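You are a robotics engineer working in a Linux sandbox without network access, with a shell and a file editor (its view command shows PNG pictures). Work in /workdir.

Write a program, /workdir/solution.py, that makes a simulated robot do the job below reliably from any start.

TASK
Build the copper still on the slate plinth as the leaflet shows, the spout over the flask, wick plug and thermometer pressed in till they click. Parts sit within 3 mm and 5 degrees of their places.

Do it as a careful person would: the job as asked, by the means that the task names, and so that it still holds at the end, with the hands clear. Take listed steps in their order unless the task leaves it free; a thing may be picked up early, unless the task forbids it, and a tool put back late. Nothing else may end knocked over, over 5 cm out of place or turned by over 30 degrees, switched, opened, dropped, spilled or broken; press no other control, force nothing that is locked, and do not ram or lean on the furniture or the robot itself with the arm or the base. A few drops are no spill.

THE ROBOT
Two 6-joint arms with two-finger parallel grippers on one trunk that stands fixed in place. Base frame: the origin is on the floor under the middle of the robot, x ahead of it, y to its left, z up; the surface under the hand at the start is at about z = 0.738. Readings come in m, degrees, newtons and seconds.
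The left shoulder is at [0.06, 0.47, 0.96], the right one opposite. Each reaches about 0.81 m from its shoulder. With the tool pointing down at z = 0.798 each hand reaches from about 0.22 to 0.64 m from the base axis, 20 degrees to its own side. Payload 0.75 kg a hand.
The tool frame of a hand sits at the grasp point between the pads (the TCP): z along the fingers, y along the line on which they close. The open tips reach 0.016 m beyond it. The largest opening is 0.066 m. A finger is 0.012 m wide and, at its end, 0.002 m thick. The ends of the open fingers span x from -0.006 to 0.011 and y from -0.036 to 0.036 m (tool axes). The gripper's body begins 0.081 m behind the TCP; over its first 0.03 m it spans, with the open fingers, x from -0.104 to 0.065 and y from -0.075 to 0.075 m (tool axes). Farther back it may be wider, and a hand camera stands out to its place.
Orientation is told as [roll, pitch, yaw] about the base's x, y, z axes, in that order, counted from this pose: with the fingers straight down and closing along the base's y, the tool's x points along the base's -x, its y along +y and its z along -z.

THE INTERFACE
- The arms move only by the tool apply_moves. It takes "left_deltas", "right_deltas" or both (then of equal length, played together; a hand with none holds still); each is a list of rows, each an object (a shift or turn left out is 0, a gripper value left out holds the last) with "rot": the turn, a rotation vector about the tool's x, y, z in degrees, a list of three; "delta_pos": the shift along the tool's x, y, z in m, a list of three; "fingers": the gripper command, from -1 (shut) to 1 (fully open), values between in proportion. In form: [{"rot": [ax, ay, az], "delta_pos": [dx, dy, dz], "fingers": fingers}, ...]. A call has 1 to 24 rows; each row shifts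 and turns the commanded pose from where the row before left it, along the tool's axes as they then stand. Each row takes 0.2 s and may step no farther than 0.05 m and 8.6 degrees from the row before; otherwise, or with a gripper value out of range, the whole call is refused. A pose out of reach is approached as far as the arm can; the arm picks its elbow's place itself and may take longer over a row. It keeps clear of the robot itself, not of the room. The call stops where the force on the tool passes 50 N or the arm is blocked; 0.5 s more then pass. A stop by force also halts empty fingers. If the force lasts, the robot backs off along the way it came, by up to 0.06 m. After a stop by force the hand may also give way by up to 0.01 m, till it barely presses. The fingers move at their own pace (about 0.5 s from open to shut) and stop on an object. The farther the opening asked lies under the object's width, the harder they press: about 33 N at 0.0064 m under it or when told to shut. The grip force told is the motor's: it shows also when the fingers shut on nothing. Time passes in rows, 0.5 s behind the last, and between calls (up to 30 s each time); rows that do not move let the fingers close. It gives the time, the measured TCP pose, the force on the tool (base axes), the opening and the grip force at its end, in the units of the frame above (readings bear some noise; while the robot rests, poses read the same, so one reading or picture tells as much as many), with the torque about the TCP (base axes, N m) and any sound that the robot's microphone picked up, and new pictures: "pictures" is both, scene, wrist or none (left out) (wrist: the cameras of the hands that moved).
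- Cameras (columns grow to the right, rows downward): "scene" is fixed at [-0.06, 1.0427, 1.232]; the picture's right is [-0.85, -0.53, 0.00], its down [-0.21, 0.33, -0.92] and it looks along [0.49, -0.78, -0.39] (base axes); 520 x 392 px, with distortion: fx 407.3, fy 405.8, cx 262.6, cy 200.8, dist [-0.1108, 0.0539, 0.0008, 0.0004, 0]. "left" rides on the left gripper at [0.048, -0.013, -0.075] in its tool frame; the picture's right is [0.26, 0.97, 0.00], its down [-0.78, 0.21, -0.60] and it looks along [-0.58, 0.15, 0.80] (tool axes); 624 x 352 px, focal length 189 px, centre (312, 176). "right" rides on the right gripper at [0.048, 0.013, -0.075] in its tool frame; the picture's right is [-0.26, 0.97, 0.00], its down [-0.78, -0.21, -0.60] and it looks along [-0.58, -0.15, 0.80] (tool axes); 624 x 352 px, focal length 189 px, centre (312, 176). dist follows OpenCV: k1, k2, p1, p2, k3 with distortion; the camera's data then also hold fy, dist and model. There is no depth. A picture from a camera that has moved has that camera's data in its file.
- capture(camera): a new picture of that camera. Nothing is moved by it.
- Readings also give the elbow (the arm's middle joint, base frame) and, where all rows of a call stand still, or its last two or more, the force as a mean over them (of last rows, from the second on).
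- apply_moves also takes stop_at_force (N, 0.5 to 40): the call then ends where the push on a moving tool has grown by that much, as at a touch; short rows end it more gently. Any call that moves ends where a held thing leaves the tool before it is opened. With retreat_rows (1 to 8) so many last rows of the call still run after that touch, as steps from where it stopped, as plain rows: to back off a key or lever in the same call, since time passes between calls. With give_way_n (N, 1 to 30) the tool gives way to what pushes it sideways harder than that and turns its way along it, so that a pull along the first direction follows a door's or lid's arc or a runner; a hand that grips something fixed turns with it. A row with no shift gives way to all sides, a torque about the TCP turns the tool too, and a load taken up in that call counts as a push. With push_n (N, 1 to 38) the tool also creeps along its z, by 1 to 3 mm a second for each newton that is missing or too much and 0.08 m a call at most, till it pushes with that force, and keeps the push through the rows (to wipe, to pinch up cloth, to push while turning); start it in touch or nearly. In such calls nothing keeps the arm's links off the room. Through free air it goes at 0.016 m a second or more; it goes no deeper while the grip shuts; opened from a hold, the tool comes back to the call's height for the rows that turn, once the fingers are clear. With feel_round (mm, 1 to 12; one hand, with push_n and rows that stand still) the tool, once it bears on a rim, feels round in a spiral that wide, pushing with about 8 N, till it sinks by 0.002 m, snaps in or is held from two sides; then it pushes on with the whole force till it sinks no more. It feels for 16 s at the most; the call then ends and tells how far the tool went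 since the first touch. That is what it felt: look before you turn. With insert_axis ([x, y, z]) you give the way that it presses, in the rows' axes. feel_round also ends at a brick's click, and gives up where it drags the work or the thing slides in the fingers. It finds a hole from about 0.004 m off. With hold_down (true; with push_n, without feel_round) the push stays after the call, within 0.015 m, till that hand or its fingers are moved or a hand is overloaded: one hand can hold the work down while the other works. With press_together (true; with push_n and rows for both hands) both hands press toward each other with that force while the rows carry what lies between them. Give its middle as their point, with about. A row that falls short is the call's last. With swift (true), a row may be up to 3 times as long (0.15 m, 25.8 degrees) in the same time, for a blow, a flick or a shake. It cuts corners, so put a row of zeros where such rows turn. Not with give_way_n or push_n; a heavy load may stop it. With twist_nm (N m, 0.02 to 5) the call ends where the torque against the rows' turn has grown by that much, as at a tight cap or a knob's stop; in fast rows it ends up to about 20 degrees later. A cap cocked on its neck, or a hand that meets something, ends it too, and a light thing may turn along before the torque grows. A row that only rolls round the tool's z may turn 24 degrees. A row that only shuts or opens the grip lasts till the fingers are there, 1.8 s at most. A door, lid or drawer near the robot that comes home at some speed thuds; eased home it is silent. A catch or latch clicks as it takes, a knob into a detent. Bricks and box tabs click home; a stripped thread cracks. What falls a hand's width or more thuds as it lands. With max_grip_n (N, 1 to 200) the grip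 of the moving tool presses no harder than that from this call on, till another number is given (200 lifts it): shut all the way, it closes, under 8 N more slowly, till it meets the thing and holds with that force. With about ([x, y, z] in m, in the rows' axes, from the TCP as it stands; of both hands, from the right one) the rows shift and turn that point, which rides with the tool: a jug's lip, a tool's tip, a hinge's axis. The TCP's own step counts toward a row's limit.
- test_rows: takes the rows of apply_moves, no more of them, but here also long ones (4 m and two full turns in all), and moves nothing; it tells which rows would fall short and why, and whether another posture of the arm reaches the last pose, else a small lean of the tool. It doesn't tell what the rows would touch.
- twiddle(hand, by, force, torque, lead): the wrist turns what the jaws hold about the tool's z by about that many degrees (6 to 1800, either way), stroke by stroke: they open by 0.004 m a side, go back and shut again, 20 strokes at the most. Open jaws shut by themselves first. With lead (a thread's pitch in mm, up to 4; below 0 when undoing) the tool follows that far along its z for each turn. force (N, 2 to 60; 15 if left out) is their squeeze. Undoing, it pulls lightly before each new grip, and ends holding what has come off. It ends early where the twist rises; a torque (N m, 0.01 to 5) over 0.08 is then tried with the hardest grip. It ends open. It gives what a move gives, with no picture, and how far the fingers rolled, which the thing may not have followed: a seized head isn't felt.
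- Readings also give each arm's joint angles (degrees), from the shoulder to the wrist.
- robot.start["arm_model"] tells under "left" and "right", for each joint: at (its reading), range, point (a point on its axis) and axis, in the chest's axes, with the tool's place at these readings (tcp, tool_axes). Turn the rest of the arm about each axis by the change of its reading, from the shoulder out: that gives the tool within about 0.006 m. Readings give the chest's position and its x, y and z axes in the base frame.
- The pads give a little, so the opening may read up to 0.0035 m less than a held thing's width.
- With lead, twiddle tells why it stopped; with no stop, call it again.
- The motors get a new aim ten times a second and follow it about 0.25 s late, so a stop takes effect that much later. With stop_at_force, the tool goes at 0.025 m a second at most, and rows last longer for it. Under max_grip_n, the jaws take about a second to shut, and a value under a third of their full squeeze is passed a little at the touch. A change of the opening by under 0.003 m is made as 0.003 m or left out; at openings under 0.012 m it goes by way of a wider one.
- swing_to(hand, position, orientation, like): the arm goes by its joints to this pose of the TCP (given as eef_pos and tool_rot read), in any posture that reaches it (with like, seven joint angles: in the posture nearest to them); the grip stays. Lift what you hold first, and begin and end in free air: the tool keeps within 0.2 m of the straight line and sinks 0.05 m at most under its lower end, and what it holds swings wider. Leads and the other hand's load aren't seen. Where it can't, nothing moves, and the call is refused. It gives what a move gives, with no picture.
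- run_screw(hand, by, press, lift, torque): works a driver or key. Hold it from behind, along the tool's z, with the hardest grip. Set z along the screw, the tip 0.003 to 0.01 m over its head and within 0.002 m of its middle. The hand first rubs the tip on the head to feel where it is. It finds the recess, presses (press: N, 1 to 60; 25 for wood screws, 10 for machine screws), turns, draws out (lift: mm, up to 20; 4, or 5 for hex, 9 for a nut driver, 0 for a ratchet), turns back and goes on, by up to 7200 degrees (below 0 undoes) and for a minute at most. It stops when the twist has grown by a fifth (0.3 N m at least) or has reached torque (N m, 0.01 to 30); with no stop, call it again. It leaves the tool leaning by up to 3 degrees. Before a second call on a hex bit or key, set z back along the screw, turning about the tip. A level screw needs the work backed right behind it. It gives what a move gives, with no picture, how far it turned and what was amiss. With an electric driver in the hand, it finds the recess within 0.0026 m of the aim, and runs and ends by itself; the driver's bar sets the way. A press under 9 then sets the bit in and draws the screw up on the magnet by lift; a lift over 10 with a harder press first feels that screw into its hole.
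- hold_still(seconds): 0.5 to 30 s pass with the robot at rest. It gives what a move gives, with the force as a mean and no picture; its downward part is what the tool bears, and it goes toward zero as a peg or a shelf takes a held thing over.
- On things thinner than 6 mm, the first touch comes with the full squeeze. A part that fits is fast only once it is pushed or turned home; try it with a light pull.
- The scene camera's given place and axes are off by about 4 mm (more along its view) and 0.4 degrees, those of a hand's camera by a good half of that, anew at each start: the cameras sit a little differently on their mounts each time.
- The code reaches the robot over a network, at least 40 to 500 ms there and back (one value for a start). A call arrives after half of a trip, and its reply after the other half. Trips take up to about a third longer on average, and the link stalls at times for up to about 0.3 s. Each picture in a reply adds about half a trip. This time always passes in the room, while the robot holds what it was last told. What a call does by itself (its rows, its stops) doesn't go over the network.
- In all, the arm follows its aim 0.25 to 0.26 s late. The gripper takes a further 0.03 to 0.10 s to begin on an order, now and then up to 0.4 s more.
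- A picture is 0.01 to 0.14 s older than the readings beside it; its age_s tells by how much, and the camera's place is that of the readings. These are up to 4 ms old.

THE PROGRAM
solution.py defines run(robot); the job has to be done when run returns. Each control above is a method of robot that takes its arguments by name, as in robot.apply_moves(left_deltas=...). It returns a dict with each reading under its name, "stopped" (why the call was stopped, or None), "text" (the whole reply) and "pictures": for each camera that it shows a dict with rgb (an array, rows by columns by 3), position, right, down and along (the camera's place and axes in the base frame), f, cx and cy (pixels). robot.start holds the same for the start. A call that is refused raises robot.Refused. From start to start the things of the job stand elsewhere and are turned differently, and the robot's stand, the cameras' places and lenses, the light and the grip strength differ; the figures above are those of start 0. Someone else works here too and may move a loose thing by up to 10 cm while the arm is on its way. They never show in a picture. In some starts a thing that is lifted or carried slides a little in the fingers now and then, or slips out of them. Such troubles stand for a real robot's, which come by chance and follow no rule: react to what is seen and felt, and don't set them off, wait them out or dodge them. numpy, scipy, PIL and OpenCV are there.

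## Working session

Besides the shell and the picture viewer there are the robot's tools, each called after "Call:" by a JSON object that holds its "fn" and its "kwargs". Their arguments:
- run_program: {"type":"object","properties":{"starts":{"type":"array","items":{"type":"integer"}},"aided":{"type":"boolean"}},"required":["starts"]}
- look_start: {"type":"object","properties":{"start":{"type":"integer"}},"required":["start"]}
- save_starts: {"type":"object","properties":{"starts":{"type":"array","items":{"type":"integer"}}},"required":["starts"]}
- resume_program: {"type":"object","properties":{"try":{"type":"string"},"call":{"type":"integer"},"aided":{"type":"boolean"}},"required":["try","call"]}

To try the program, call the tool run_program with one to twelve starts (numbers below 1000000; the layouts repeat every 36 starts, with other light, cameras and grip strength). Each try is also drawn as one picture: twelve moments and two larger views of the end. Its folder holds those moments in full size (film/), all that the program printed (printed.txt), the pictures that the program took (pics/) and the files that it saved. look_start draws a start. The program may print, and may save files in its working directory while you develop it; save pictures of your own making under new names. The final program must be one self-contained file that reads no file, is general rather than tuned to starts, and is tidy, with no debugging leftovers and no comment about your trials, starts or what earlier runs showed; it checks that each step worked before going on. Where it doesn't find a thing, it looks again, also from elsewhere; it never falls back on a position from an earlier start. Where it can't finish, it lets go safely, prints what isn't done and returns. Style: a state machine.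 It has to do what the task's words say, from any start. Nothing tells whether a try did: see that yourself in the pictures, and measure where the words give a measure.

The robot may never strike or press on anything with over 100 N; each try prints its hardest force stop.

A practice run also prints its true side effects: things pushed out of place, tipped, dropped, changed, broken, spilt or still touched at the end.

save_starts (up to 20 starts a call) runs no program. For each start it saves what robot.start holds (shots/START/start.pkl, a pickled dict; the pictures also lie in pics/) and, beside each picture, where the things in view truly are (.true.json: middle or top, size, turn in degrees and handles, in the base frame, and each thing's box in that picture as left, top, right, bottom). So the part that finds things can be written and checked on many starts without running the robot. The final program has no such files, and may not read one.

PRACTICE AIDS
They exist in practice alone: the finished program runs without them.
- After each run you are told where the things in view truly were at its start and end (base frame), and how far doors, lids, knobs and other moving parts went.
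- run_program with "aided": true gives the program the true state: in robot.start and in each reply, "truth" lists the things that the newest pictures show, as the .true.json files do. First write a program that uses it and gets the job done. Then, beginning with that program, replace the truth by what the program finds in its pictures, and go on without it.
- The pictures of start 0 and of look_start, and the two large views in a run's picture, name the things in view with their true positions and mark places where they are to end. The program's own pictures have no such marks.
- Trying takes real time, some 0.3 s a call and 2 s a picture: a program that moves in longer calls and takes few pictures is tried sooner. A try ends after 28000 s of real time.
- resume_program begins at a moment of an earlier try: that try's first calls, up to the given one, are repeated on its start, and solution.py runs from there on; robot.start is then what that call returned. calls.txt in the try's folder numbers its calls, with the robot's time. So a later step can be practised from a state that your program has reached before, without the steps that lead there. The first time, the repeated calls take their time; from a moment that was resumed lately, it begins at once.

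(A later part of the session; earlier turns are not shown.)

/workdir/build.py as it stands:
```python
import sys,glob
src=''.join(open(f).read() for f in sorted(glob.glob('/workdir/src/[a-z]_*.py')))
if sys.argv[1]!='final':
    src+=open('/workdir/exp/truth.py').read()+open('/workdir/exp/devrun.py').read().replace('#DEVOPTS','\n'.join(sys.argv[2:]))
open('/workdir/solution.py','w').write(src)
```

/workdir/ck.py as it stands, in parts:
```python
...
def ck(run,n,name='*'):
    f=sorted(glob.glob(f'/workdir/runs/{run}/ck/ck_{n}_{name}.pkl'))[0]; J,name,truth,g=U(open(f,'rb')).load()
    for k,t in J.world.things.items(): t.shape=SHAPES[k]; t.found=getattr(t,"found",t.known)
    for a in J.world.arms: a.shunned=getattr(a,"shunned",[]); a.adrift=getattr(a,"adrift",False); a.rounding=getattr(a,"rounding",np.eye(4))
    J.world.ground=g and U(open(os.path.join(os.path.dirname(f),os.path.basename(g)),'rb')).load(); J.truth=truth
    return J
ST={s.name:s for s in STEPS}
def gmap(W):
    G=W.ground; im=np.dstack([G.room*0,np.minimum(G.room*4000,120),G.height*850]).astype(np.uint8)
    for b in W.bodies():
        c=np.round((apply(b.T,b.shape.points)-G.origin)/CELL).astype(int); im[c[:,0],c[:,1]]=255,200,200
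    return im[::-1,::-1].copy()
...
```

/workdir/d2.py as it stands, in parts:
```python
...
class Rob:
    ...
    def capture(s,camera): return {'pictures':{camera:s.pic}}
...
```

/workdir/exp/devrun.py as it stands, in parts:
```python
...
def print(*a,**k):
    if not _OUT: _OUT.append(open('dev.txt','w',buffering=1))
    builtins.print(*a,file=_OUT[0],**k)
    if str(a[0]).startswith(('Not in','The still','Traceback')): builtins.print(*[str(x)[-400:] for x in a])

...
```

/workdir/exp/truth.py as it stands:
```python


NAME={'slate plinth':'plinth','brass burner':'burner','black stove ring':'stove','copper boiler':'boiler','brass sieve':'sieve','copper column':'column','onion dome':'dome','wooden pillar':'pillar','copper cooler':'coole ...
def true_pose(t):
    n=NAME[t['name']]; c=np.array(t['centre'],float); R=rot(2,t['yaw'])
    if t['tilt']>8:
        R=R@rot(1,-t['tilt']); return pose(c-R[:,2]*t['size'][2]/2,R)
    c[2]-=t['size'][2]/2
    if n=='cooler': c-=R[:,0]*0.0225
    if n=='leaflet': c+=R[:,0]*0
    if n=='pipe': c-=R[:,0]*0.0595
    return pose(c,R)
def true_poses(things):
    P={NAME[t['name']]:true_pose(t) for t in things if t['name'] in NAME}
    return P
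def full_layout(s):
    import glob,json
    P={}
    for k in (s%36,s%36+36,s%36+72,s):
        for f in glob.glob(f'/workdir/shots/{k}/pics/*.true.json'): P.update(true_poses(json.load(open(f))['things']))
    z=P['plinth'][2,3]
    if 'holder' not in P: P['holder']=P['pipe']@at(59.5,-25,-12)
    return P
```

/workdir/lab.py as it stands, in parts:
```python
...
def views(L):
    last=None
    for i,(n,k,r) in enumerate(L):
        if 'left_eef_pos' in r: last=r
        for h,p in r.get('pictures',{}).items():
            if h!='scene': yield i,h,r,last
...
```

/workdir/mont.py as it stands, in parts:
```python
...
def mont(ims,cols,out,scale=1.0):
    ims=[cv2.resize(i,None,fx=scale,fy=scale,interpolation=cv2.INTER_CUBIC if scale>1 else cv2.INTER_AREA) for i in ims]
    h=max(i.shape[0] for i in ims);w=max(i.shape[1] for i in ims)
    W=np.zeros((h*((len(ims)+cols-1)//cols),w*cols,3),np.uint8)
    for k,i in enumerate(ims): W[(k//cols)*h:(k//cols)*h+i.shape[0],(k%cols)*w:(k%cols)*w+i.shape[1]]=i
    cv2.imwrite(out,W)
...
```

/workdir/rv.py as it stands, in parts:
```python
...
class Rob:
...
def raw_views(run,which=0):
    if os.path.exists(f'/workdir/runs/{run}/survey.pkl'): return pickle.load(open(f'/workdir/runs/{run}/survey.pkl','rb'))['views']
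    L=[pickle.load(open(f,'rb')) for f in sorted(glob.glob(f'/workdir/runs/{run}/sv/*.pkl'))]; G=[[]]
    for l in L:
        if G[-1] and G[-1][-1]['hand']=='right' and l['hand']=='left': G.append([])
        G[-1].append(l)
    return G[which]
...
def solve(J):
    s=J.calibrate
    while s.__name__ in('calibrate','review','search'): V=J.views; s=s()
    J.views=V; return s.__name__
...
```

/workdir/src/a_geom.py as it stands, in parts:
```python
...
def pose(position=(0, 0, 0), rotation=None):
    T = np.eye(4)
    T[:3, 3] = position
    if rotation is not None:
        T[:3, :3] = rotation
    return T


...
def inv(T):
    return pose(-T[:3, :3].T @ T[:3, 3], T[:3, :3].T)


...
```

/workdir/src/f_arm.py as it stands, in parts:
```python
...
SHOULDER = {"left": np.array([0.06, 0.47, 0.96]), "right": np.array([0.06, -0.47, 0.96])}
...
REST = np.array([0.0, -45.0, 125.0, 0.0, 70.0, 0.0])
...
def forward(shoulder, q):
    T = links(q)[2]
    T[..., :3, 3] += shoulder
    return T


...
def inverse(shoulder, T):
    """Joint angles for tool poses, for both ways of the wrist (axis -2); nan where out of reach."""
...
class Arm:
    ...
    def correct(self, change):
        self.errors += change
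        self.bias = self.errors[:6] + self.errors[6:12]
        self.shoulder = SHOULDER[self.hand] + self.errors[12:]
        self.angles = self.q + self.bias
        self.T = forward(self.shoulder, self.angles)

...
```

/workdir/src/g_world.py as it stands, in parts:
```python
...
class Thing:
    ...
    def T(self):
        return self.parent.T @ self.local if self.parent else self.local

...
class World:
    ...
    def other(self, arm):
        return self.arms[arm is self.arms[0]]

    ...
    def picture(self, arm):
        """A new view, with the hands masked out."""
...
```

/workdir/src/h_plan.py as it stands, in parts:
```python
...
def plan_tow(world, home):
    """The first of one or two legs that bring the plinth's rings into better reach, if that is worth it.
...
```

View /workdir/v/m.png

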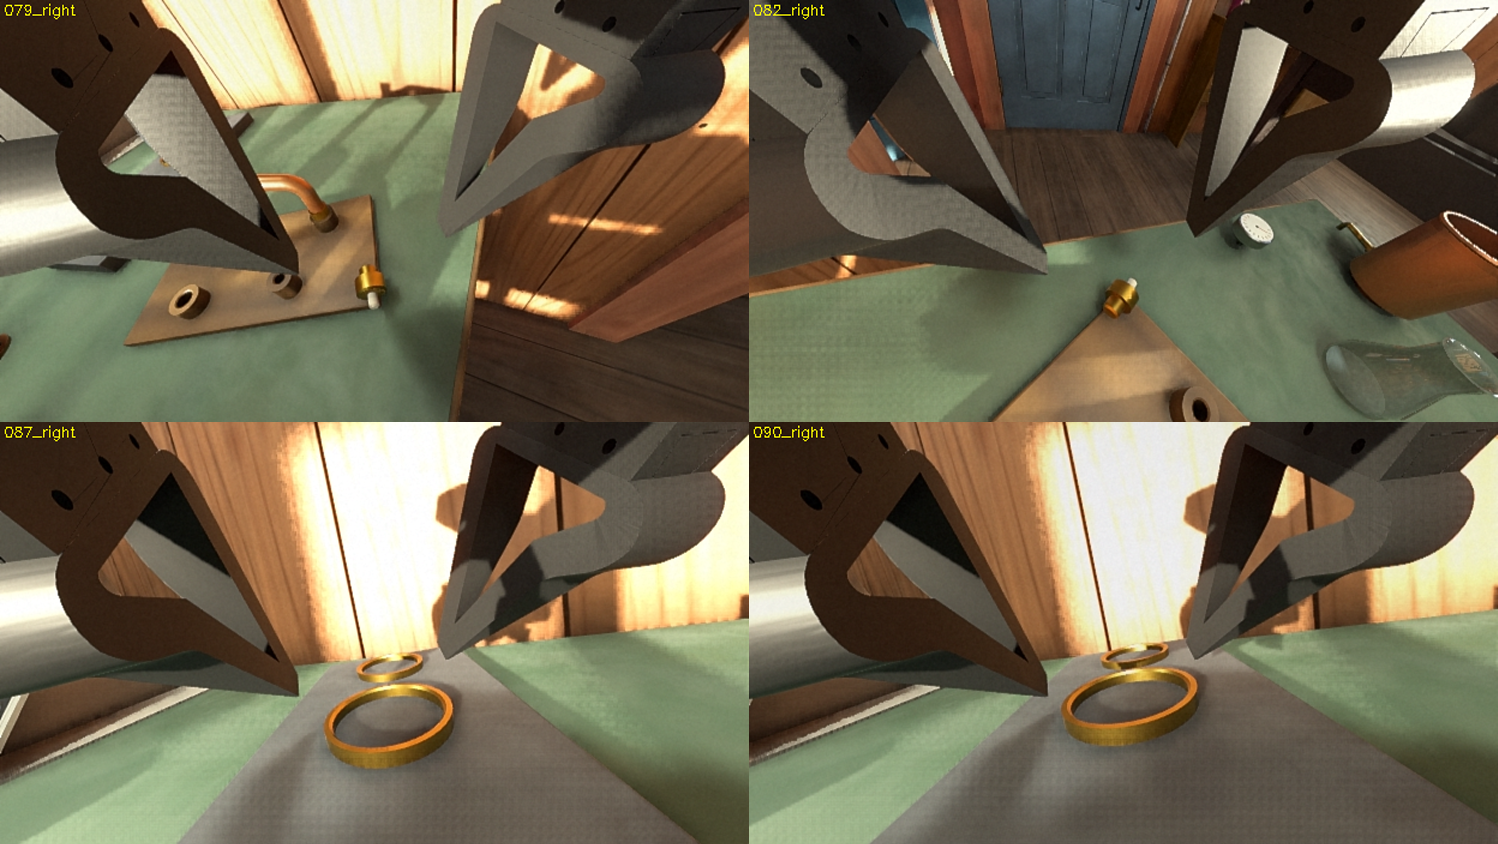

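```bash
cd /workdir && sed -n 86,110p runs/042_start183/calls.txt | tr '\n' ';'; echo; for r in 041_start129 041_start127 041_start140 039_start102 039_start106 037_start99; do grep -A6 "^tow" runs/$r/dev.txt | grep -E "sink|settle" | cut -c1-60 | tr '\n' ';' | sed 's/  */ /g'; echo; done; cat > z.py <<'EOF'
import pickle,glob,numpy as np,re
for run in sorted(glob.glob('runs/03[3-9]_*')+glob.glob('runs/041_*')):
    try: L={n:(name,k,r) for n,name,k,r in pickle.load(open(run+'/log.pkl','rb'))}
    except Exception as e: continue
    o=[]
    for l in open(run+'/dev.txt'):
        if l.startswith('tow'):
            n0=int(l.split()[3])
            for n in range(n0+1,n0+40):
                if n not in L: break
                k=L[n][1]; h='left' if 'left_deltas' in k else 'right'
                if any(x.get('fingers')==-1 for x in k.get(h+'_deltas',[])):
                    o.append(f"{n-n0}:{L[n][2][h+'_grip_width']*1e3:.1f}>{L[n+8][2][h+'_grip_width']*1e3:.1f}(up{(L[n][2][h+'_eef_pos'][2]-L[n-2][2][h+'_eef_pos'][2])*1e3:.1f})"); break
    if o: print(run[5:],*o)
EOF
python z.py
```

```text
86 215.1 s apply_moves;87 216.1 s apply_moves;88 218.1 s apply_moves;89 219.0 s apply_moves;90 221.0 s apply_moves;91 222.0 s apply_moves;92 224.2 s apply_moves;93 225.1 s apply_moves;94 227.1 s apply_moves;95 228.1 s apply_moves;96 230.1 s apply_moves;97 231.1 s apply_moves;98 233.5 s apply_moves;99 234.4 s apply_moves;100 236.6 s apply_moves;101 237.6 s apply_moves;102 239.6 s apply_moves;103 240.5 s apply_moves;104 242.3 s apply_moves;105 243.3 s apply_moves;106 245.6 s apply_moves;107 246.6 s apply_moves;108 248.6 s apply_moves;109 249.6 s apply_moves;110 251.5 s apply_moves;
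 settle 4x [-0.6 -0.7 -0.4] [-0.3 -0.3 0. ]; sink 73 True -98.1,-42.5,28.9(F-3.0) -98.8,-44.2,23.5(o-0; settle 4x [-0.2 -0. 1.3] [-0.5 -0.8 0.1]; sink 102 True -100.7,-37.4,27.8(F-1.1) -100.1,-36.8,25.7(; settle 2x [-0.7 -0.2 -0.8] [ 0.1 -0.1 -0. ]; sink 132 True -31.6,-10.9,29.4(F1.0) -32.9,-12.5,24.6(o-0; settle 1x [-0.1 0. 0.1] [ 0.2 0.2 -0.2]; sink 158 True -97.7,-45.0,28.4(F1.3) -97.8,-43.7,27.3(o0.; settle 3x [-1.2 -0.1 -1.5] [0.3 0.4 0. ]; sink 187 True -100.7,-34.5,30.0(F-0.2) -101.2,-35.4,26.5(; settle 2x [ 0.9 -0.2 1.3] [ 0.5 -0.1 -0.2]; sink 213 True -35.2,0.1,27.3(F-0.4) -36.3,-0.5,24.0(o0.03; settle 2x [-0. -0.6 -0.4] [ 0.3 -0.1 0.2]; sink 242 True -105.3,-24.1,28.9(F-2.5) -105.6,-24.9,25.6(;
 settle 0x [ 0.9 0.4 -1.2] [-0.1 -0.4 0.3]; sink 78 True 30.6,18.5,30.6(F0.8) 29.6,18.0,25.8(o-0.15 F; settle 2x [-0.5 -0.6 0.4] [-0.2 -0.1 0.5]; sink 109 True -74.9,-38.0,28.1(F-1.0) -73.3,-37.2,27.8(o0;
 settle 1x [ 0. -0.4 -0.1] [ 0.2 -0.1 -0.1]; sink 100 True -34.0,-8.3,29.5(F0.1) -35.0,-7.9,26.0(o-0.0; settle 1x [-0. 0.7 -1.1] [-0.1 0.2 0.1]; sink 127 True -99.1,-43.5,29.9(F1.3) -99.7,-42.8,26.4(o-0; settle 1x [ 0.3 0.1 -1.2] [-0.3 -0.5 0.1]; sink 155 True 85.3,12.4,30.3(F1.3) 86.0,11.9,29.9(o0.18 F; settle 3x [ 0.5 0.6 -1.2] [-0.1 0.1 0. ]; sink 186 True -107.8,6.6,29.8(F0.3) -107.3,5.9,29.8(o0.22;



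036_start87 10:51.9>51.7(up0.1) 9:51.7>51.7(up0.2) 9:50.2>66.0(up0.8) 9:51.9>51.7(up0.3)
036_start92 8:56.1>56.1(up1.0) 14:52.3>52.3(up1.4) 9:50.1>66.0(up0.6)
037_start96 9:56.3>56.0(up0.0)
041_start127 8:56.3>56.3(up1.2) 11:52.1>52.3(up0.1)
041_start129 12:49.5>49.5(up0.1) 11:49.5>49.5(up0.2) 10:55.8>55.4(up0.2) 9:49.9>49.9(up0.4) 12:49.9>49.1(up-0.1) 9:55.4>55.4(up1.6) 12:50.3>50.3(up-0.2)
041_start140 9:56.2>56.2(up0.3) 9:50.0>49.3(up0.2) 9:52.2>51.8(up-0.1) 11:49.7>49.7(up0.0)
```

```bash
cd /workdir && cat > exp/probe.py <<'EOF'
def run(robot):
    s=robot.start
    print({k:v for k,v in s.items() if k.startswith('right') or k in('stopped','time_s')})
    robot.capture(camera='right'); robot.capture(camera='scene')
EOF
cp exp/probe.py solution.py; sed -n 66,85p runs/042_start183/calls.txt | tr '\n' ';'
```

```text
66 174.3 s apply_moves;67 179.3 s apply_moves;68 181.3 s apply_moves;69 182.3 s apply_moves;70 184.1 s apply_moves;71 185.0 s apply_moves;72 186.4 s apply_moves;73 187.7 s apply_moves;74 188.7 s apply_moves;75 189.7 s apply_moves;76 190.6 s apply_moves;77 191.6 s apply_moves;78 192.8 s apply_moves;79 194.5 s apply_moves;80 195.6 s apply_moves;81 197.6 s apply_moves;82 203.2 s apply_moves;83 208.8 s apply_moves;84 212.0 s apply_moves;85 213.0 s apply_moves;
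```

Call:
{"fn": "resume_program", "kwargs": {"try": "042_start183", "call": 78}}

```text
start 183: the program ran to its end; ended at 194 s after 2 calls; force stops 0; side effects: none; picture: runs/043_start183/film.png
truly, at the start (base frame, m): slate plinth middle [0.627, -0.101, 0.748], turned 12.0 degrees; brass burner middle [0.564, 0.164, 0.749], turned 154.0 degrees; black stove ring middle [0.382, -0.036, 0.764], turned -109.0 degrees; copper boiler middle [0.486, 0.277, 0.775], turned 123.0 degrees; brass sieve middle [0.304, 0.08, 0.752], turned 146.0 degrees; copper column middle [0.443, 0.131, 0.76], turned -9.0 degrees; onion dome middle [0.325, 0.228, 0.767], turned 170.0 degrees; wooden pillar middle [0.378, -0.273, 0.776], turned -18.0 degrees; copper cooler middle [0.289, -0.425, 0.776], turned -119.0 degrees; cooling coil middle [0.387, -0.133, 0.782], turned 47.0 degrees; receiving flask middle [0.408, -0.371, 0.766], turned -174.0 degrees; swan neck pipe middle [0.569, -0.349, 0.788], turned -64.0 degrees; round thermometer middle [0.415, -0.486, 0.748], turned -60.0 degrees; knurled spindle middle [0.433, 0.476, 0.785], turned -91.0 degrees; black hand wheel middle [0.348, 0.484, 0.751], turned -91.0 degrees; pipe holder middle [0.546, -0.361, 0.768], turned -64.0 degrees
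truly, at the end (base frame, m): slate plinth middle [0.627, -0.1, 0.748], turned 12.0 degrees; brass burner middle [0.564, 0.164, 0.749], turned 154.0 degrees; black stove ring middle [0.382, -0.036, 0.764], turned -109.0 degrees; copper boiler middle [0.486, 0.277, 0.775], turned 123.0 degrees; brass sieve middle [0.304, 0.08, 0.752], turned 146.0 degrees; copper column middle [0.443, 0.131, 0.76], turned -9.0 degrees; onion dome middle [0.325, 0.228, 0.767], turned 170.0 degrees; wooden pillar middle [0.378, -0.273, 0.776], turned -18.0 degrees; copper cooler middle [0.289, -0.425, 0.776], turned -119.0 degrees; cooling coil middle [0.387, -0.133, 0.782], turned 47.0 degrees; receiving flask middle [0.408, -0.371, 0.766], turned -174.0 degrees; swan neck pipe middle [0.569, -0.349, 0.788], turned -64.0 degrees; round thermometer middle [0.415, -0.486, 0.748], turned -60.0 degrees; pipe holder middle [0.546, -0.361, 0.768], turned -64.0 degrees; knurled spindle middle [0.433, 0.476, 0.785], turned -91.0 degrees; black hand wheel middle [0.348, 0.484, 0.751], turned -91.0 degrees
{'stopped': None, 'time_s': 192.8, 'right_eef_pos': [0.6671, -0.1091, 0.7647], 'right_tool_rot': [2.2, -42.4, 23.5], 'right_ft_force': [0.7, 0.5, 0.3], 'right_moment': [-0.03, 0.14, -0.01], 'right_grip_width': 0.066, 'right_finger_force': 0.1, 'right_joint angles': [31.7, 65.0, 0.0, 48.7, -8.1, 24.2, 13.5], 'right_elbow': [0.3131, -0.3139, 1.033], "right joints allow a turn about the tool's z of": [160.0, -190.0]}
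```

Call:
{"fn": "resume_program", "kwargs": {"try": "042_start183", "call": 79}}

```text
start 183: the program ran to its end; ended at 195 s after 2 calls; force stops 0; side effects: still plinth is still touched; picture: runs/044_start183/film.png
truly, at the start (base frame, m): slate plinth middle [0.627, -0.101, 0.748], turned 12.0 degrees; brass burner middle [0.564, 0.164, 0.749], turned 154.0 degrees; black stove ring middle [0.382, -0.036, 0.764], turned -109.0 degrees; copper boiler middle [0.486, 0.277, 0.775], turned 123.0 degrees; brass sieve middle [0.304, 0.08, 0.752], turned 146.0 degrees; copper column middle [0.443, 0.131, 0.76], turned -9.0 degrees; onion dome middle [0.325, 0.228, 0.767], turned 170.0 degrees; wooden pillar middle [0.378, -0.273, 0.776], turned -18.0 degrees; copper cooler middle [0.289, -0.425, 0.776], turned -119.0 degrees; cooling coil middle [0.387, -0.133, 0.782], turned 47.0 degrees; receiving flask middle [0.408, -0.371, 0.766], turned -174.0 degrees; swan neck pipe middle [0.569, -0.349, 0.788], turned -64.0 degrees; round thermometer middle [0.415, -0.486, 0.748], turned -60.0 degrees; knurled spindle middle [0.433, 0.476, 0.785], turned -91.0 degrees; black hand wheel middle [0.348, 0.484, 0.751], turned -91.0 degrees; pipe holder middle [0.546, -0.361, 0.768], turned -64.0 degrees
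truly, at the end (base frame, m): slate plinth middle [0.627, -0.101, 0.748], turned 12.0 degrees; brass burner middle [0.564, 0.164, 0.749], turned 154.0 degrees; black stove ring middle [0.382, -0.036, 0.764], turned -109.0 degrees; copper boiler middle [0.486, 0.277, 0.775], turned 123.0 degrees; brass sieve middle [0.304, 0.08, 0.752], turned 146.0 degrees; copper column middle [0.443, 0.131, 0.76], turned -9.0 degrees; onion dome middle [0.325, 0.228, 0.767], turned 170.0 degrees; wooden pillar middle [0.378, -0.273, 0.776], turned -18.0 degrees; copper cooler middle [0.289, -0.425, 0.776], turned -119.0 degrees; cooling coil middle [0.387, -0.133, 0.782], turned 47.0 degrees; receiving flask middle [0.408, -0.371, 0.766], turned -174.0 degrees; swan neck pipe middle [0.569, -0.349, 0.788], turned -64.0 degrees; round thermometer middle [0.415, -0.486, 0.748], turned -60.0 degrees; pipe holder middle [0.546, -0.361, 0.768], turned -64.0 degrees; knurled spindle middle [0.433, 0.476, 0.785], turned -91.0 degrees; black hand wheel middle [0.348, 0.484, 0.751], turned -91.0 degrees
{'stopped': None, 'time_s': 194.5, 'right_eef_pos': [0.6668, -0.1088, 0.7649], 'right_tool_rot': [2.2, -42.4, 23.5], 'right_ft_force': [-1.3, 0.1, 2.0], 'right_mean force': [-0.68, 0.14, 1.08], 'right_moment': [-0.16, -0.21, -0.26], 'right_grip_width': 0.0558, 'right_finger_force': 22.1, 'right_joint angles': [31.7, 65.0, 0.0, 48.7, -8.0, 24.2, 13.3], 'right_elbow': [0.3128, -0.3141, 1.0328], "right joints allow a turn about the tool's z of": [160.0, -190.0]}
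```

```bash
cd /workdir && python build.py dev "DEV['stop']=('burner','approach')" "_shut=Job.shut" "def shut(self):" "    _shut(self)" "    if self.troubles==0: raise Trouble('forced')" "Job.shut=shut" && python -c "import solution"
```

```text
(no output)
```

Call:
{"fn": "run_program", "kwargs": {"starts": [183], "aided": true}}

```text
start 183: the program ran to its end; ended at 458 s after 215 calls; force stops 0; side effects: none; picture: runs/045_start183/film.png
truly, at the start (base frame, m): slate plinth middle [0.627, -0.101, 0.748], turned 12.0 degrees; brass burner middle [0.564, 0.164, 0.749], turned 154.0 degrees; black stove ring middle [0.382, -0.036, 0.764], turned -109.0 degrees; copper boiler middle [0.486, 0.277, 0.775], turned 123.0 degrees; brass sieve middle [0.304, 0.08, 0.752], turned 146.0 degrees; copper column middle [0.443, 0.131, 0.76], turned -9.0 degrees; onion dome middle [0.325, 0.228, 0.767], turned 170.0 degrees; wooden pillar middle [0.378, -0.273, 0.776], turned -18.0 degrees; copper cooler middle [0.289, -0.425, 0.776], turned -119.0 degrees; cooling coil middle [0.387, -0.133, 0.782], turned 47.0 degrees; receiving flask middle [0.408, -0.371, 0.766], turned -174.0 degrees; swan neck pipe middle [0.569, -0.349, 0.788], turned -64.0 degrees; round thermometer middle [0.415, -0.486, 0.748], turned -60.0 degrees; knurled spindle middle [0.433, 0.476, 0.785], turned -91.0 degrees; black hand wheel middle [0.348, 0.484, 0.751], turned -91.0 degrees; pipe holder middle [0.546, -0.361, 0.768], turned -64.0 degrees
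truly, at the end (base frame, m): slate plinth middle [0.593, -0.125, 0.748], turned -13.0 degrees; brass burner middle [0.564, 0.164, 0.749], turned 154.0 degrees; black stove ring middle [0.382, -0.036, 0.764], turned -109.0 degrees; copper boiler middle [0.486, 0.277, 0.775], turned 123.0 degrees; brass sieve middle [0.304, 0.08, 0.752], turned 146.0 degrees; copper column middle [0.443, 0.131, 0.76], turned -9.0 degrees; onion dome middle [0.325, 0.228, 0.767], turned 170.0 degrees; wooden pillar middle [0.378, -0.273, 0.776], turned -18.0 degrees; copper cooler middle [0.289, -0.425, 0.776], turned -119.0 degrees; cooling coil middle [0.387, -0.133, 0.782], turned 47.0 degrees; receiving flask middle [0.408, -0.371, 0.766], turned -174.0 degrees; swan neck pipe middle [0.569, -0.349, 0.788], turned -64.0 degrees; round thermometer middle [0.415, -0.486, 0.748], turned -60.0 degrees; pipe holder middle [0.546, -0.361, 0.768], turned -64.0 degrees; knurled spindle middle [0.433, 0.476, 0.785], turned -91.0 degrees; black hand wheel middle [0.348, 0.484, 0.751], turned -91.0 degrees
Not in place: burner, flask, pillar, wick, stove, boiler, sieve, column, dome, cooler, coil, pipe, thermometer
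VERDICT burner 275.2 z-19.5 t0 y0; flask 365.2 z-19.5 t0 y-0; pillar 285.8 z-19.5 t0 y-0; wick 350.0 z-22.5 t90 y0; stove 146.0 z-19.5 t0 y-0; boiler 383.6 z-69.5 t0 y0; sieve 277.6 z-130.0 t0 y0; column 246.2 z-139.5 t0 y0; dome 381.8 z-179.5 t0 y-0; cooler 425.8 z-94.2 t0 y-106; coil 240.1 z-104.2 t0 y0; pipe 192.4 z-177.5 t0 y-51; thermometer 391.9 z-259.5 t0 y-0;
```

```bash
cd /workdir && ./ds.sh 045_start183; cat ck.py; sed -n '/^class Ground/,/^def /p' src/i_find.py
```

```text
== 045_start183
surv@8 no-flas no-wick insp@52 insp@59 | plin@65R>tc5 <TROUBLE 79 tow forced> surv@81 | plin@128R>tc1 | plin@157R>tc1 | plin@184R>tc3 | burn@212L>tc3 <Not in place: burner, flask, pillar, wick, stove, boiler, sieve, colum> <VERDICT burner 275.2 z-19.5 t0 y0; flask 365.2 z-19.5 t0 y-0; pillar 285.8 z-19.5 t0 y-0; wick 350.0 z-22.5 t90 y0; stove 146.0 z-19.5 t0 y-0; boiler 383.6 z-69.5 t0 y0; >
from ov import *
import types
class U(pickle.Unpickler):
    def find_class(s,m,n): return globals()[n] if n in('Job','World','Arm','Thing','Step','Leg','Ground','Body','Shape','Lathe','Block') else super().find_class(m,n)
def ck(run,n,name='*'):
    f=sorted(glob.glob(f'/workdir/runs/{run}/ck/ck_{n}_{name}.pkl'))[0]; J,name,truth,g=U(open(f,'rb')).load()
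    for k,t in J.world.things.items(): t.shape=SHAPES[k]; t.found=getattr(t,"found",t.known)
    for a in J.world.arms: a.shunned=getattr(a,"shunned",[]); a.adrift=getattr(a,"adrift",False); a.rounding=getattr(a,"rounding",np.eye(4))
    J.world.ground=g and U(open(os.path.join(os.path.dirname(f),os.path.basename(g)),'rb')).load(); J.truth=truth
    return J
ST={s.name:s for s in STEPS}
def gmap(W):
    G=W.ground; im=np.dstack([G.room*0,np.minimum(G.room*4000,120),G.height*850]).astype(np.uint8)
    for b in W.bodies():
        c=np.round((apply(b.T,b.shape.points)-G.origin)/CELL).astype(int); im[c[:,0],c[:,1]]=255,200,200
    return im[::-1,::-1].copy()
if __name__=='__main__':
    mont([label(gmap(ck(*a.split(':')).world),a) for a in sys.argv[1:]],3,'v/o.png',1.4)
class Ground:
    """Where the table is open, and how far any point is from the clutter that stands on the rest of it."""

    def __init__(self, finder):
        clear = (finder.bare | finder.covered(0.025)) & finder.top
        self.origin, self.room = finder.origin, distance_to(~clear)
        labels, sizes = patches(cv2.morphologyEx((finder.top & ~clear).astype(np.uint8), cv2.MORPH_OPEN, np.ones((4, 4), np.uint8)))
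        clutter = (labels > 0) & (sizes[labels, 2] > 0.002)
        tall = distance_to(distance_to(finder.empty[..., -1] | ~clutter) > 0.04) < 0.06
        rows = np.arange(CELLS[0])[:, None]
        depth = (rows - np.maximum.accumulate(rows * ~clutter)) * CELL[0]
        self.height = clutter * np.minimum(0.03 + 1.8 * depth, np.where(tall, 0.28, 0.105))
        self.height[:, -2:] = 0.2
        self.gaps = distance_transform_edt(self.height[::2, ::2, None] <= np.arange(48) * 2 * CELL[0]) * 2 * CELL[0]

    def room_at(self, points):
        """How far the open table reaches round each point."""
        return self.room[tuple(np.clip(np.round((points - self.origin) / CELL), 0, np.array(CELLS) - 1).astype(int).T[:2])]

    def distance(self, points):
        cells = np.round((points - self.origin) / (2 * CELL[0]))
        return self.gaps[tuple(np.clip(cells, 0, np.array(self.gaps.shape) - 1).astype(int).T)] - CELL[0]
```

```bash
cd /workdir && cat rv.py; cat runs/042_start183/pics/108_left.json | head -c 700; echo; ls runs/042_start183/pics | grep png | sed -n 34,70p | tr '\n' ' '; sed -n '/^class Finder/,/^class Ground/p' src/i_find.py | head -90
```

```text
# replay of the surveys of a dev run
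from ov import *
class Rob:
    def __init__(s,k): s.start=pickle.load(open(f'/workdir/shots/{k%36}/start.pkl','rb'))
World.shoot=lambda s,arm:([s.drift(a) for a in s.arms],s.robot.pic)[1]
def raw_views(run,which=0):
    if os.path.exists(f'/workdir/runs/{run}/survey.pkl'): return pickle.load(open(f'/workdir/runs/{run}/survey.pkl','rb'))['views']
    L=[pickle.load(open(f,'rb')) for f in sorted(glob.glob(f'/workdir/runs/{run}/sv/*.pkl'))]; G=[[]]
    for l in L:
        if G[-1] and G[-1][-1]['hand']=='right' and l['hand']=='left': G.append([])
        G[-1].append(l)
    return G[which]
def replay(run,which=0):
    k=int(run.split('start')[1]); R=Rob(k); J=Job(R); W=J.world; seen=set()
    for v in raw_views(run,which):
        for a,q,o in zip(W.arms,v['q'],v['opening']): a.q=q; a.opening=o; a.correct(0)
        arm=W.arms[v['hand']=='right']; R.pic=pic(v)
        if arm.hand not in seen: seen.add(arm.hand); W.measure_mount(arm)
        J.views.append(W.picture(arm))
    J.surveys=1; J.P=full_layout(k); J.raw={NAME[n]:t for s in (k%36,) for n,t in layout(s).items() if n in NAME}
    for v in raw_views(run,which):
        if v['truth']: J.P.update(true_poses(v['truth'])); J.raw.update({NAME[t['name']]:t for t in v['truth'] if t['name'] in NAME})
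    return J
def mid(J,n): return apply(J.world.things['plinth'].T@inv(J.P['plinth']),J.raw[n]['centre'])
def solve(J):
    s=J.calibrate
    while s.__name__ in('calibrate','review','search'): V=J.views; s=s()
    J.views=V; return s.__name__
def cached(run):
    J=replay(run); W=J.world; f=f'/workdir/cache/{run}.pkl'
    if os.path.exists(f):
        P,cams,tab=pickle.load(open(f,'rb')); W.table.local=tab
        for v,c in zip(J.views,cams): v.camera=c
        for n,T in P.items(): W.put(W.things[n],T,scatter(1,1))
        for a in W.arms: a.hue=table_hue([v for v in J.views if v.arm is a],W.floor)
        for v in J.views: judge_colours(v,W.floor)
    else:
        solve(J); pickle.dump(({n:t.T for n,t in W.things.items() if t.known},[v.camera for v in J.views],W.table.T),open(f,'wb'))
    return J
RUNS=[f'017_start{k}' for k in (38,39,41,42,43,46,52,53,55,57,60,67)]+[f'018_start{k}' for k in (0,5,9,12)]
if __name__=='__main__':
    ims=[]
    for a in sys.argv[1:]:
        run,n=a.split(':'); J=cached(run); m=mid(J,n); b=Body(n,SHAPES[n],pose(m-SHAPES[n].middle)); h=50 if n=='flask' else 33
        for v in nearest(J.views,b):
            ims.append(label(crop(v,m,h,200//h//2,gamma=.9),run[4:])); rgb=v.rgb
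            v.rgb=(v.colours[...,[WHITE,TABLE,GREY]]*255).astype(np.uint8); ims.append(crop(v,m,h,200//h//2,gamma=1)); v.rgb=rgb
    mont(ims,8,'v/o.png')
{"position": [0.1992, 0.4402, 1.0272], "right": [0.0611, 0.9982, -0.0017], "down": [0.8295, -0.0498, 0.5561], "along": [0.555, -0.0354, -0.8311], "f": 188.9, "cx": 312.0, "cy": 176.0, "age_s": 0.086}
108_left.png 110_left.png 113_left.png 115_left.png 117_left.png 119_left.png 122_left.png 124_left.png 126_left.png 128_left.png 133_right.png 135_right.png 137_right.png 139_right.png 142_right.png 144_right.png 146_right.png 148_right.png 150_right.png 153_right.png 158_left.png 160_left.png 175_left.png 179_left.png 189_left.png 195_right.png 197_right.png 206_right.png 209_right.png 212_left.png 216_right.png 217_left.png 221_right.png 222_left.png 229_right.png 230_left.png 244_right.png class Finder:
    """Looks for things all over the table, in a grid of the colours that several views give the room over it."""

    def __init__(self, world, views):
        self.world, self.views, self.origin = world, views, np.r_[CORNER, world.floor]
        total, self.empty = np.zeros(CELLS + (TABLE + 2,), np.float32), np.zeros(CELLS, bool)
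        for view in views:
            uv = np.stack(np.meshgrid(*map(np.arange, view.size)), -1)
            weight = np.minimum(view.rays(uv.reshape(-1, 2))[:, 2], 0).reshape(uv.shape[:2]) ** 2 * (view.clear > 3)
            layers = (np.dstack([view.colours, np.ones_like(weight)]) * weight[..., None]).astype(np.float32)
            lens = np.array([[view.f, 0, view.centre[0]], [0, view.f, view.centre[1]], [0, 0, 1]]) @ inv(view.camera)[:3]
            for level in range(CELLS[2]):
                plane = np.c_[[0, CELL[1], 0, 0], [CELL[0], 0, 0, 0], np.r_[self.origin + level * CELL * UP, 1]]
                shown = cv2.warpPerspective(layers, lens @ plane, CELLS[1::-1], flags=cv2.INTER_LINEAR | cv2.WARP_INVERSE_MAP)
                total[:, :, level] += shown
                self.empty[:, :, level] |= shown[..., TABLE] > np.maximum(0.7 * shown[..., -1], 0.12)
        total /= total[..., -1:] + 0.1
        total *= 1 - total[..., TABLE, None]
        self.colours = total
        self.bare = cv2.medianBlur(self.empty[..., 0].astype(np.uint8), 3) > 0
        labels, sizes = patches(self.bare)
        self.top = hull_of(np.vstack([np.argwhere(labels == 1 + sizes[1:, 2].argmax()), CELLS[:2]]))

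    def colours_at(self, points, colours):
        cells = np.clip(np.round((points - self.origin) / CELL).astype(np.int32), 0, np.array(CELLS) - 1)
        return self.colours[cells[..., 0], cells[..., 1], cells[..., 2], colours]

    def covered(self, margin):
        """The cells of the table within the margin of a known thing."""
        hulls = [hull_of((apply(body.T, body.shape.points) - self.origin) / CELL) for body in self.world.bodies()]
        return distance_to(np.any(hulls + [self.bare & False], axis=0)) <= margin

    def spots(self, thing):
        """Places that have some of the thing's main colour, and how well what is round them suits it."""
        colour, size, plinth = np.bincount(thing.shape.colour).argmax(), thing.shape.radius, self.world.things["plinth"]
        main, covered = self.colours[:, :, :5, colour].max(2), self.covered(0.008)
        wide = distance_to(distance_to(self.bare | covered) > size + 0.02) < size + 0.012
        likely = (cv2.GaussianBlur(main, (0, 0), 0.4 * size / CELL[0]) > 0.04) & ~wide & (distance_to(self.top) < 0.03)
        odds = np.ones(CELLS[:2])
        if size < 0.02:
            labels, sizes = patches(self.top & ~self.bare & ~covered)
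            odds[distance_to((labels > 0) & (sizes[labels, :2].max(-1) > 3 * size + 0.04)) < 0.008] = 0.45
        if colour == GREY and size < 0.05:
            odds -= 0.8 * ramp(cv2.GaussianBlur(main * ~covered, (0, 0), 0.05 / CELL[0]), 0.12, 0.35)
        stride = 1 + (size > 0.03) + (size > 0.1)
        cells = stride * np.argwhere(likely[::stride, ::stride, None])
        spots, odds = onto_ground(self.world, self.origin + cells * CELL), odds[cells[:, 0], cells[:, 1]]
        if plinth.known:
            odds[plinth.shape.distance(apply(inv(plinth.T), spots), -1.0) < 0.005] *= 0.25 if colour == GREY else 0.6
            to_any, to_last = (cdist(spots[:, :2], [body.middle[:2] for body in bodies]).min(1)
                               for bodies in (self.world.bodies() + [thing.body] * thing.found, [thing.body]))
            odds *= (1 - 0.55 * ramp(to_any, 0.16, 0.26)) * (1 - 0.3 * thing.found * ramp(to_last, 0.13, 0.2))
        return spots, odds * ramp(spots[:, 0] - PLATFORM[1, 0], 0.005, 0.02)

    def guesses(self, thing, rest, count):
        """Poses like rest at which the thing's colours are on it but not round it, with that contrast."""
        shape, (spots, odds), spins = thing.shape, self.spots(thing), spins_of(thing.name, rest)
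        inner, outer = (apply(rest, shape.points + off * shape.normals) for off in (-1.5 * MM, 7 * MM + 0.08 * shape.radius))
        weight = (outer[:, 2] > 0) & (((shape.points - shape.middle) * shape.normals).sum(1) > 0)
        weight = weight / (np.bincount(shape.colour, weight)[shape.colour] + 1) ** 0.7
        k = np.searchsorted(np.cumsum(weight), (np.arange(64) + RANDOM.random(64)) / 64 * weight.sum())
        score = np.stack([(self.colours_at(spots[:, None] + inner[k] @ R.T, shape.colour[k]) -
                           self.colours_at(spots[:, None] + outer[k] @ R.T, shape.colour[k])).mean(1)
                          for R in rot(2, spins)], 1) * odds[:, None]
        while count and score.max(initial=0) > 0.03:
            i, j = np.unravel_index(np.argmax(score), score.shape)
            contrast, body = score[i, j], thing.body.at(pose(spots[i], rot(2, spins[j])) @ rest)
            score[np.linalg.norm(spots - spots[i], axis=1) < max(0.02, 0.5 * shape.radius)] = 0
            if not any(overlap(body, other) for other in self.world.bodies(thing)):
                count -= 1
                yield contrast, body

    def finds(self, thing, rests, count):
        """Of so many guesses for each way to rest, the places where the thing may be, the likeliest first."""
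        others, finds = self.world.bodies(thing), []
        for rest in rests:
            for contrast, guess in self.guesses(thing, rest, count):
                views = nearest(self.views, guess)
                body = slide(guess, views, others)
                finds.append(Find(contrast, body, support(body, views, others)))
        finds.sort(key=lambda find: -find.merit)
        finds = [find for i, find in enumerate(finds)
                 if all(np.linalg.norm(find.body.middle - better.body.middle) > 0.02 for better in finds[:i])][:3]
        if thing.name in KEYED:
            for find in finds:
                find.body, find.support = orient(self.world, find.body, rests, nearest(self.views, find.body))
        return sorted(finds, key=lambda find: -find.merit)


def overlap(body, other):
```

```bash
cd /workdir && cat > fr.py <<'EOF'
# replay pictures of a final-build run on a checkpoint of a dev run at the same start
from rv import *
from ck import ck,gmap,ST
import json
def campose(d):
    R=np.array([d['right'],d['down'],d['along']]).T
    return pose(d['position'],Rotation.from_matrix(R).as_matrix())
def feed(J,dev,run,ns):
    W=J.world; M={}
    for v in raw_views(dev): M[v['hand']]=inv(forward(SHOULDER[v['hand']],v['q'][v['hand']=='right']))@campose(v['pic'])
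    W.robot=R=Rob(0); views=[]
    for f in sorted(glob.glob(f'runs/{run}/pics/*.json'),key=lambda f:int(f.split('/')[-1].split('_')[0])):
        n,h=f.split('/')[-1][:-5].split('_')
        if int(n) not in ns: continue
        d=json.load(open(f)); d['rgb']=cv2.imread(f[:-4]+'png')[:,:,::-1].copy(); R.pic=d
        arm=W.arms[h=='right']; arm.q=inverse(SHOULDER[h],campose(d)@inv(M[h]))[0]; o=W.other(arm); o.q=REST-o.bias
        for a in W.arms: a.opening=.066; a.correct(0)
        views.append(W.picture(arm))
    return views
EOF
cat > z.py <<'EOF'
from fr import *
J=ck('045_start183',81); W=J.world
J.views=feed(J,'045_start183','042_start183',range(108,154)); J.surveys=1; J.inspected=[]; J.unsure=False
print(solve(J),{n:np.round(t.T[:3,3],3).tolist() for n,t in W.things.items() if t.known})
leg=plan_tow(W,W.table.T@J.home); print(leg and leg.cost)
mont([gmap(W),gmap(ck('045_start183',128).world),gmap(ck('045_start183',65).world)],3,'v/o.png',1.4)
EOF
python z.py
```

```text
choose {'plinth': [0.639, -0.1, 0.726], 'holder': [0.558, -0.36, 0.727], 'burner': [0.577, 0.167, 0.726], 'flask': [0.421, -0.371, 0.726], 'pillar': [0.389, -0.273, 0.726], 'wick': [0.574, -0.46, 0.743], 'stove': [0.393, -0.035, 0.726], 'boiler': [0.497, 0.282, 0.726], 'sieve': [0.314, 0.083, 0.726], 'column': [0.455, 0.134, 0.727], 'dome': [0.335, 0.232, 0.726], 'cooler': [0.312, -0.406, 0.726], 'coil': [0.398, -0.133, 0.726], 'pipe': [0.556, -0.295, 0.738], 'thermometer': [0.427, -0.486, 0.726]}
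0.9128768598146821
```

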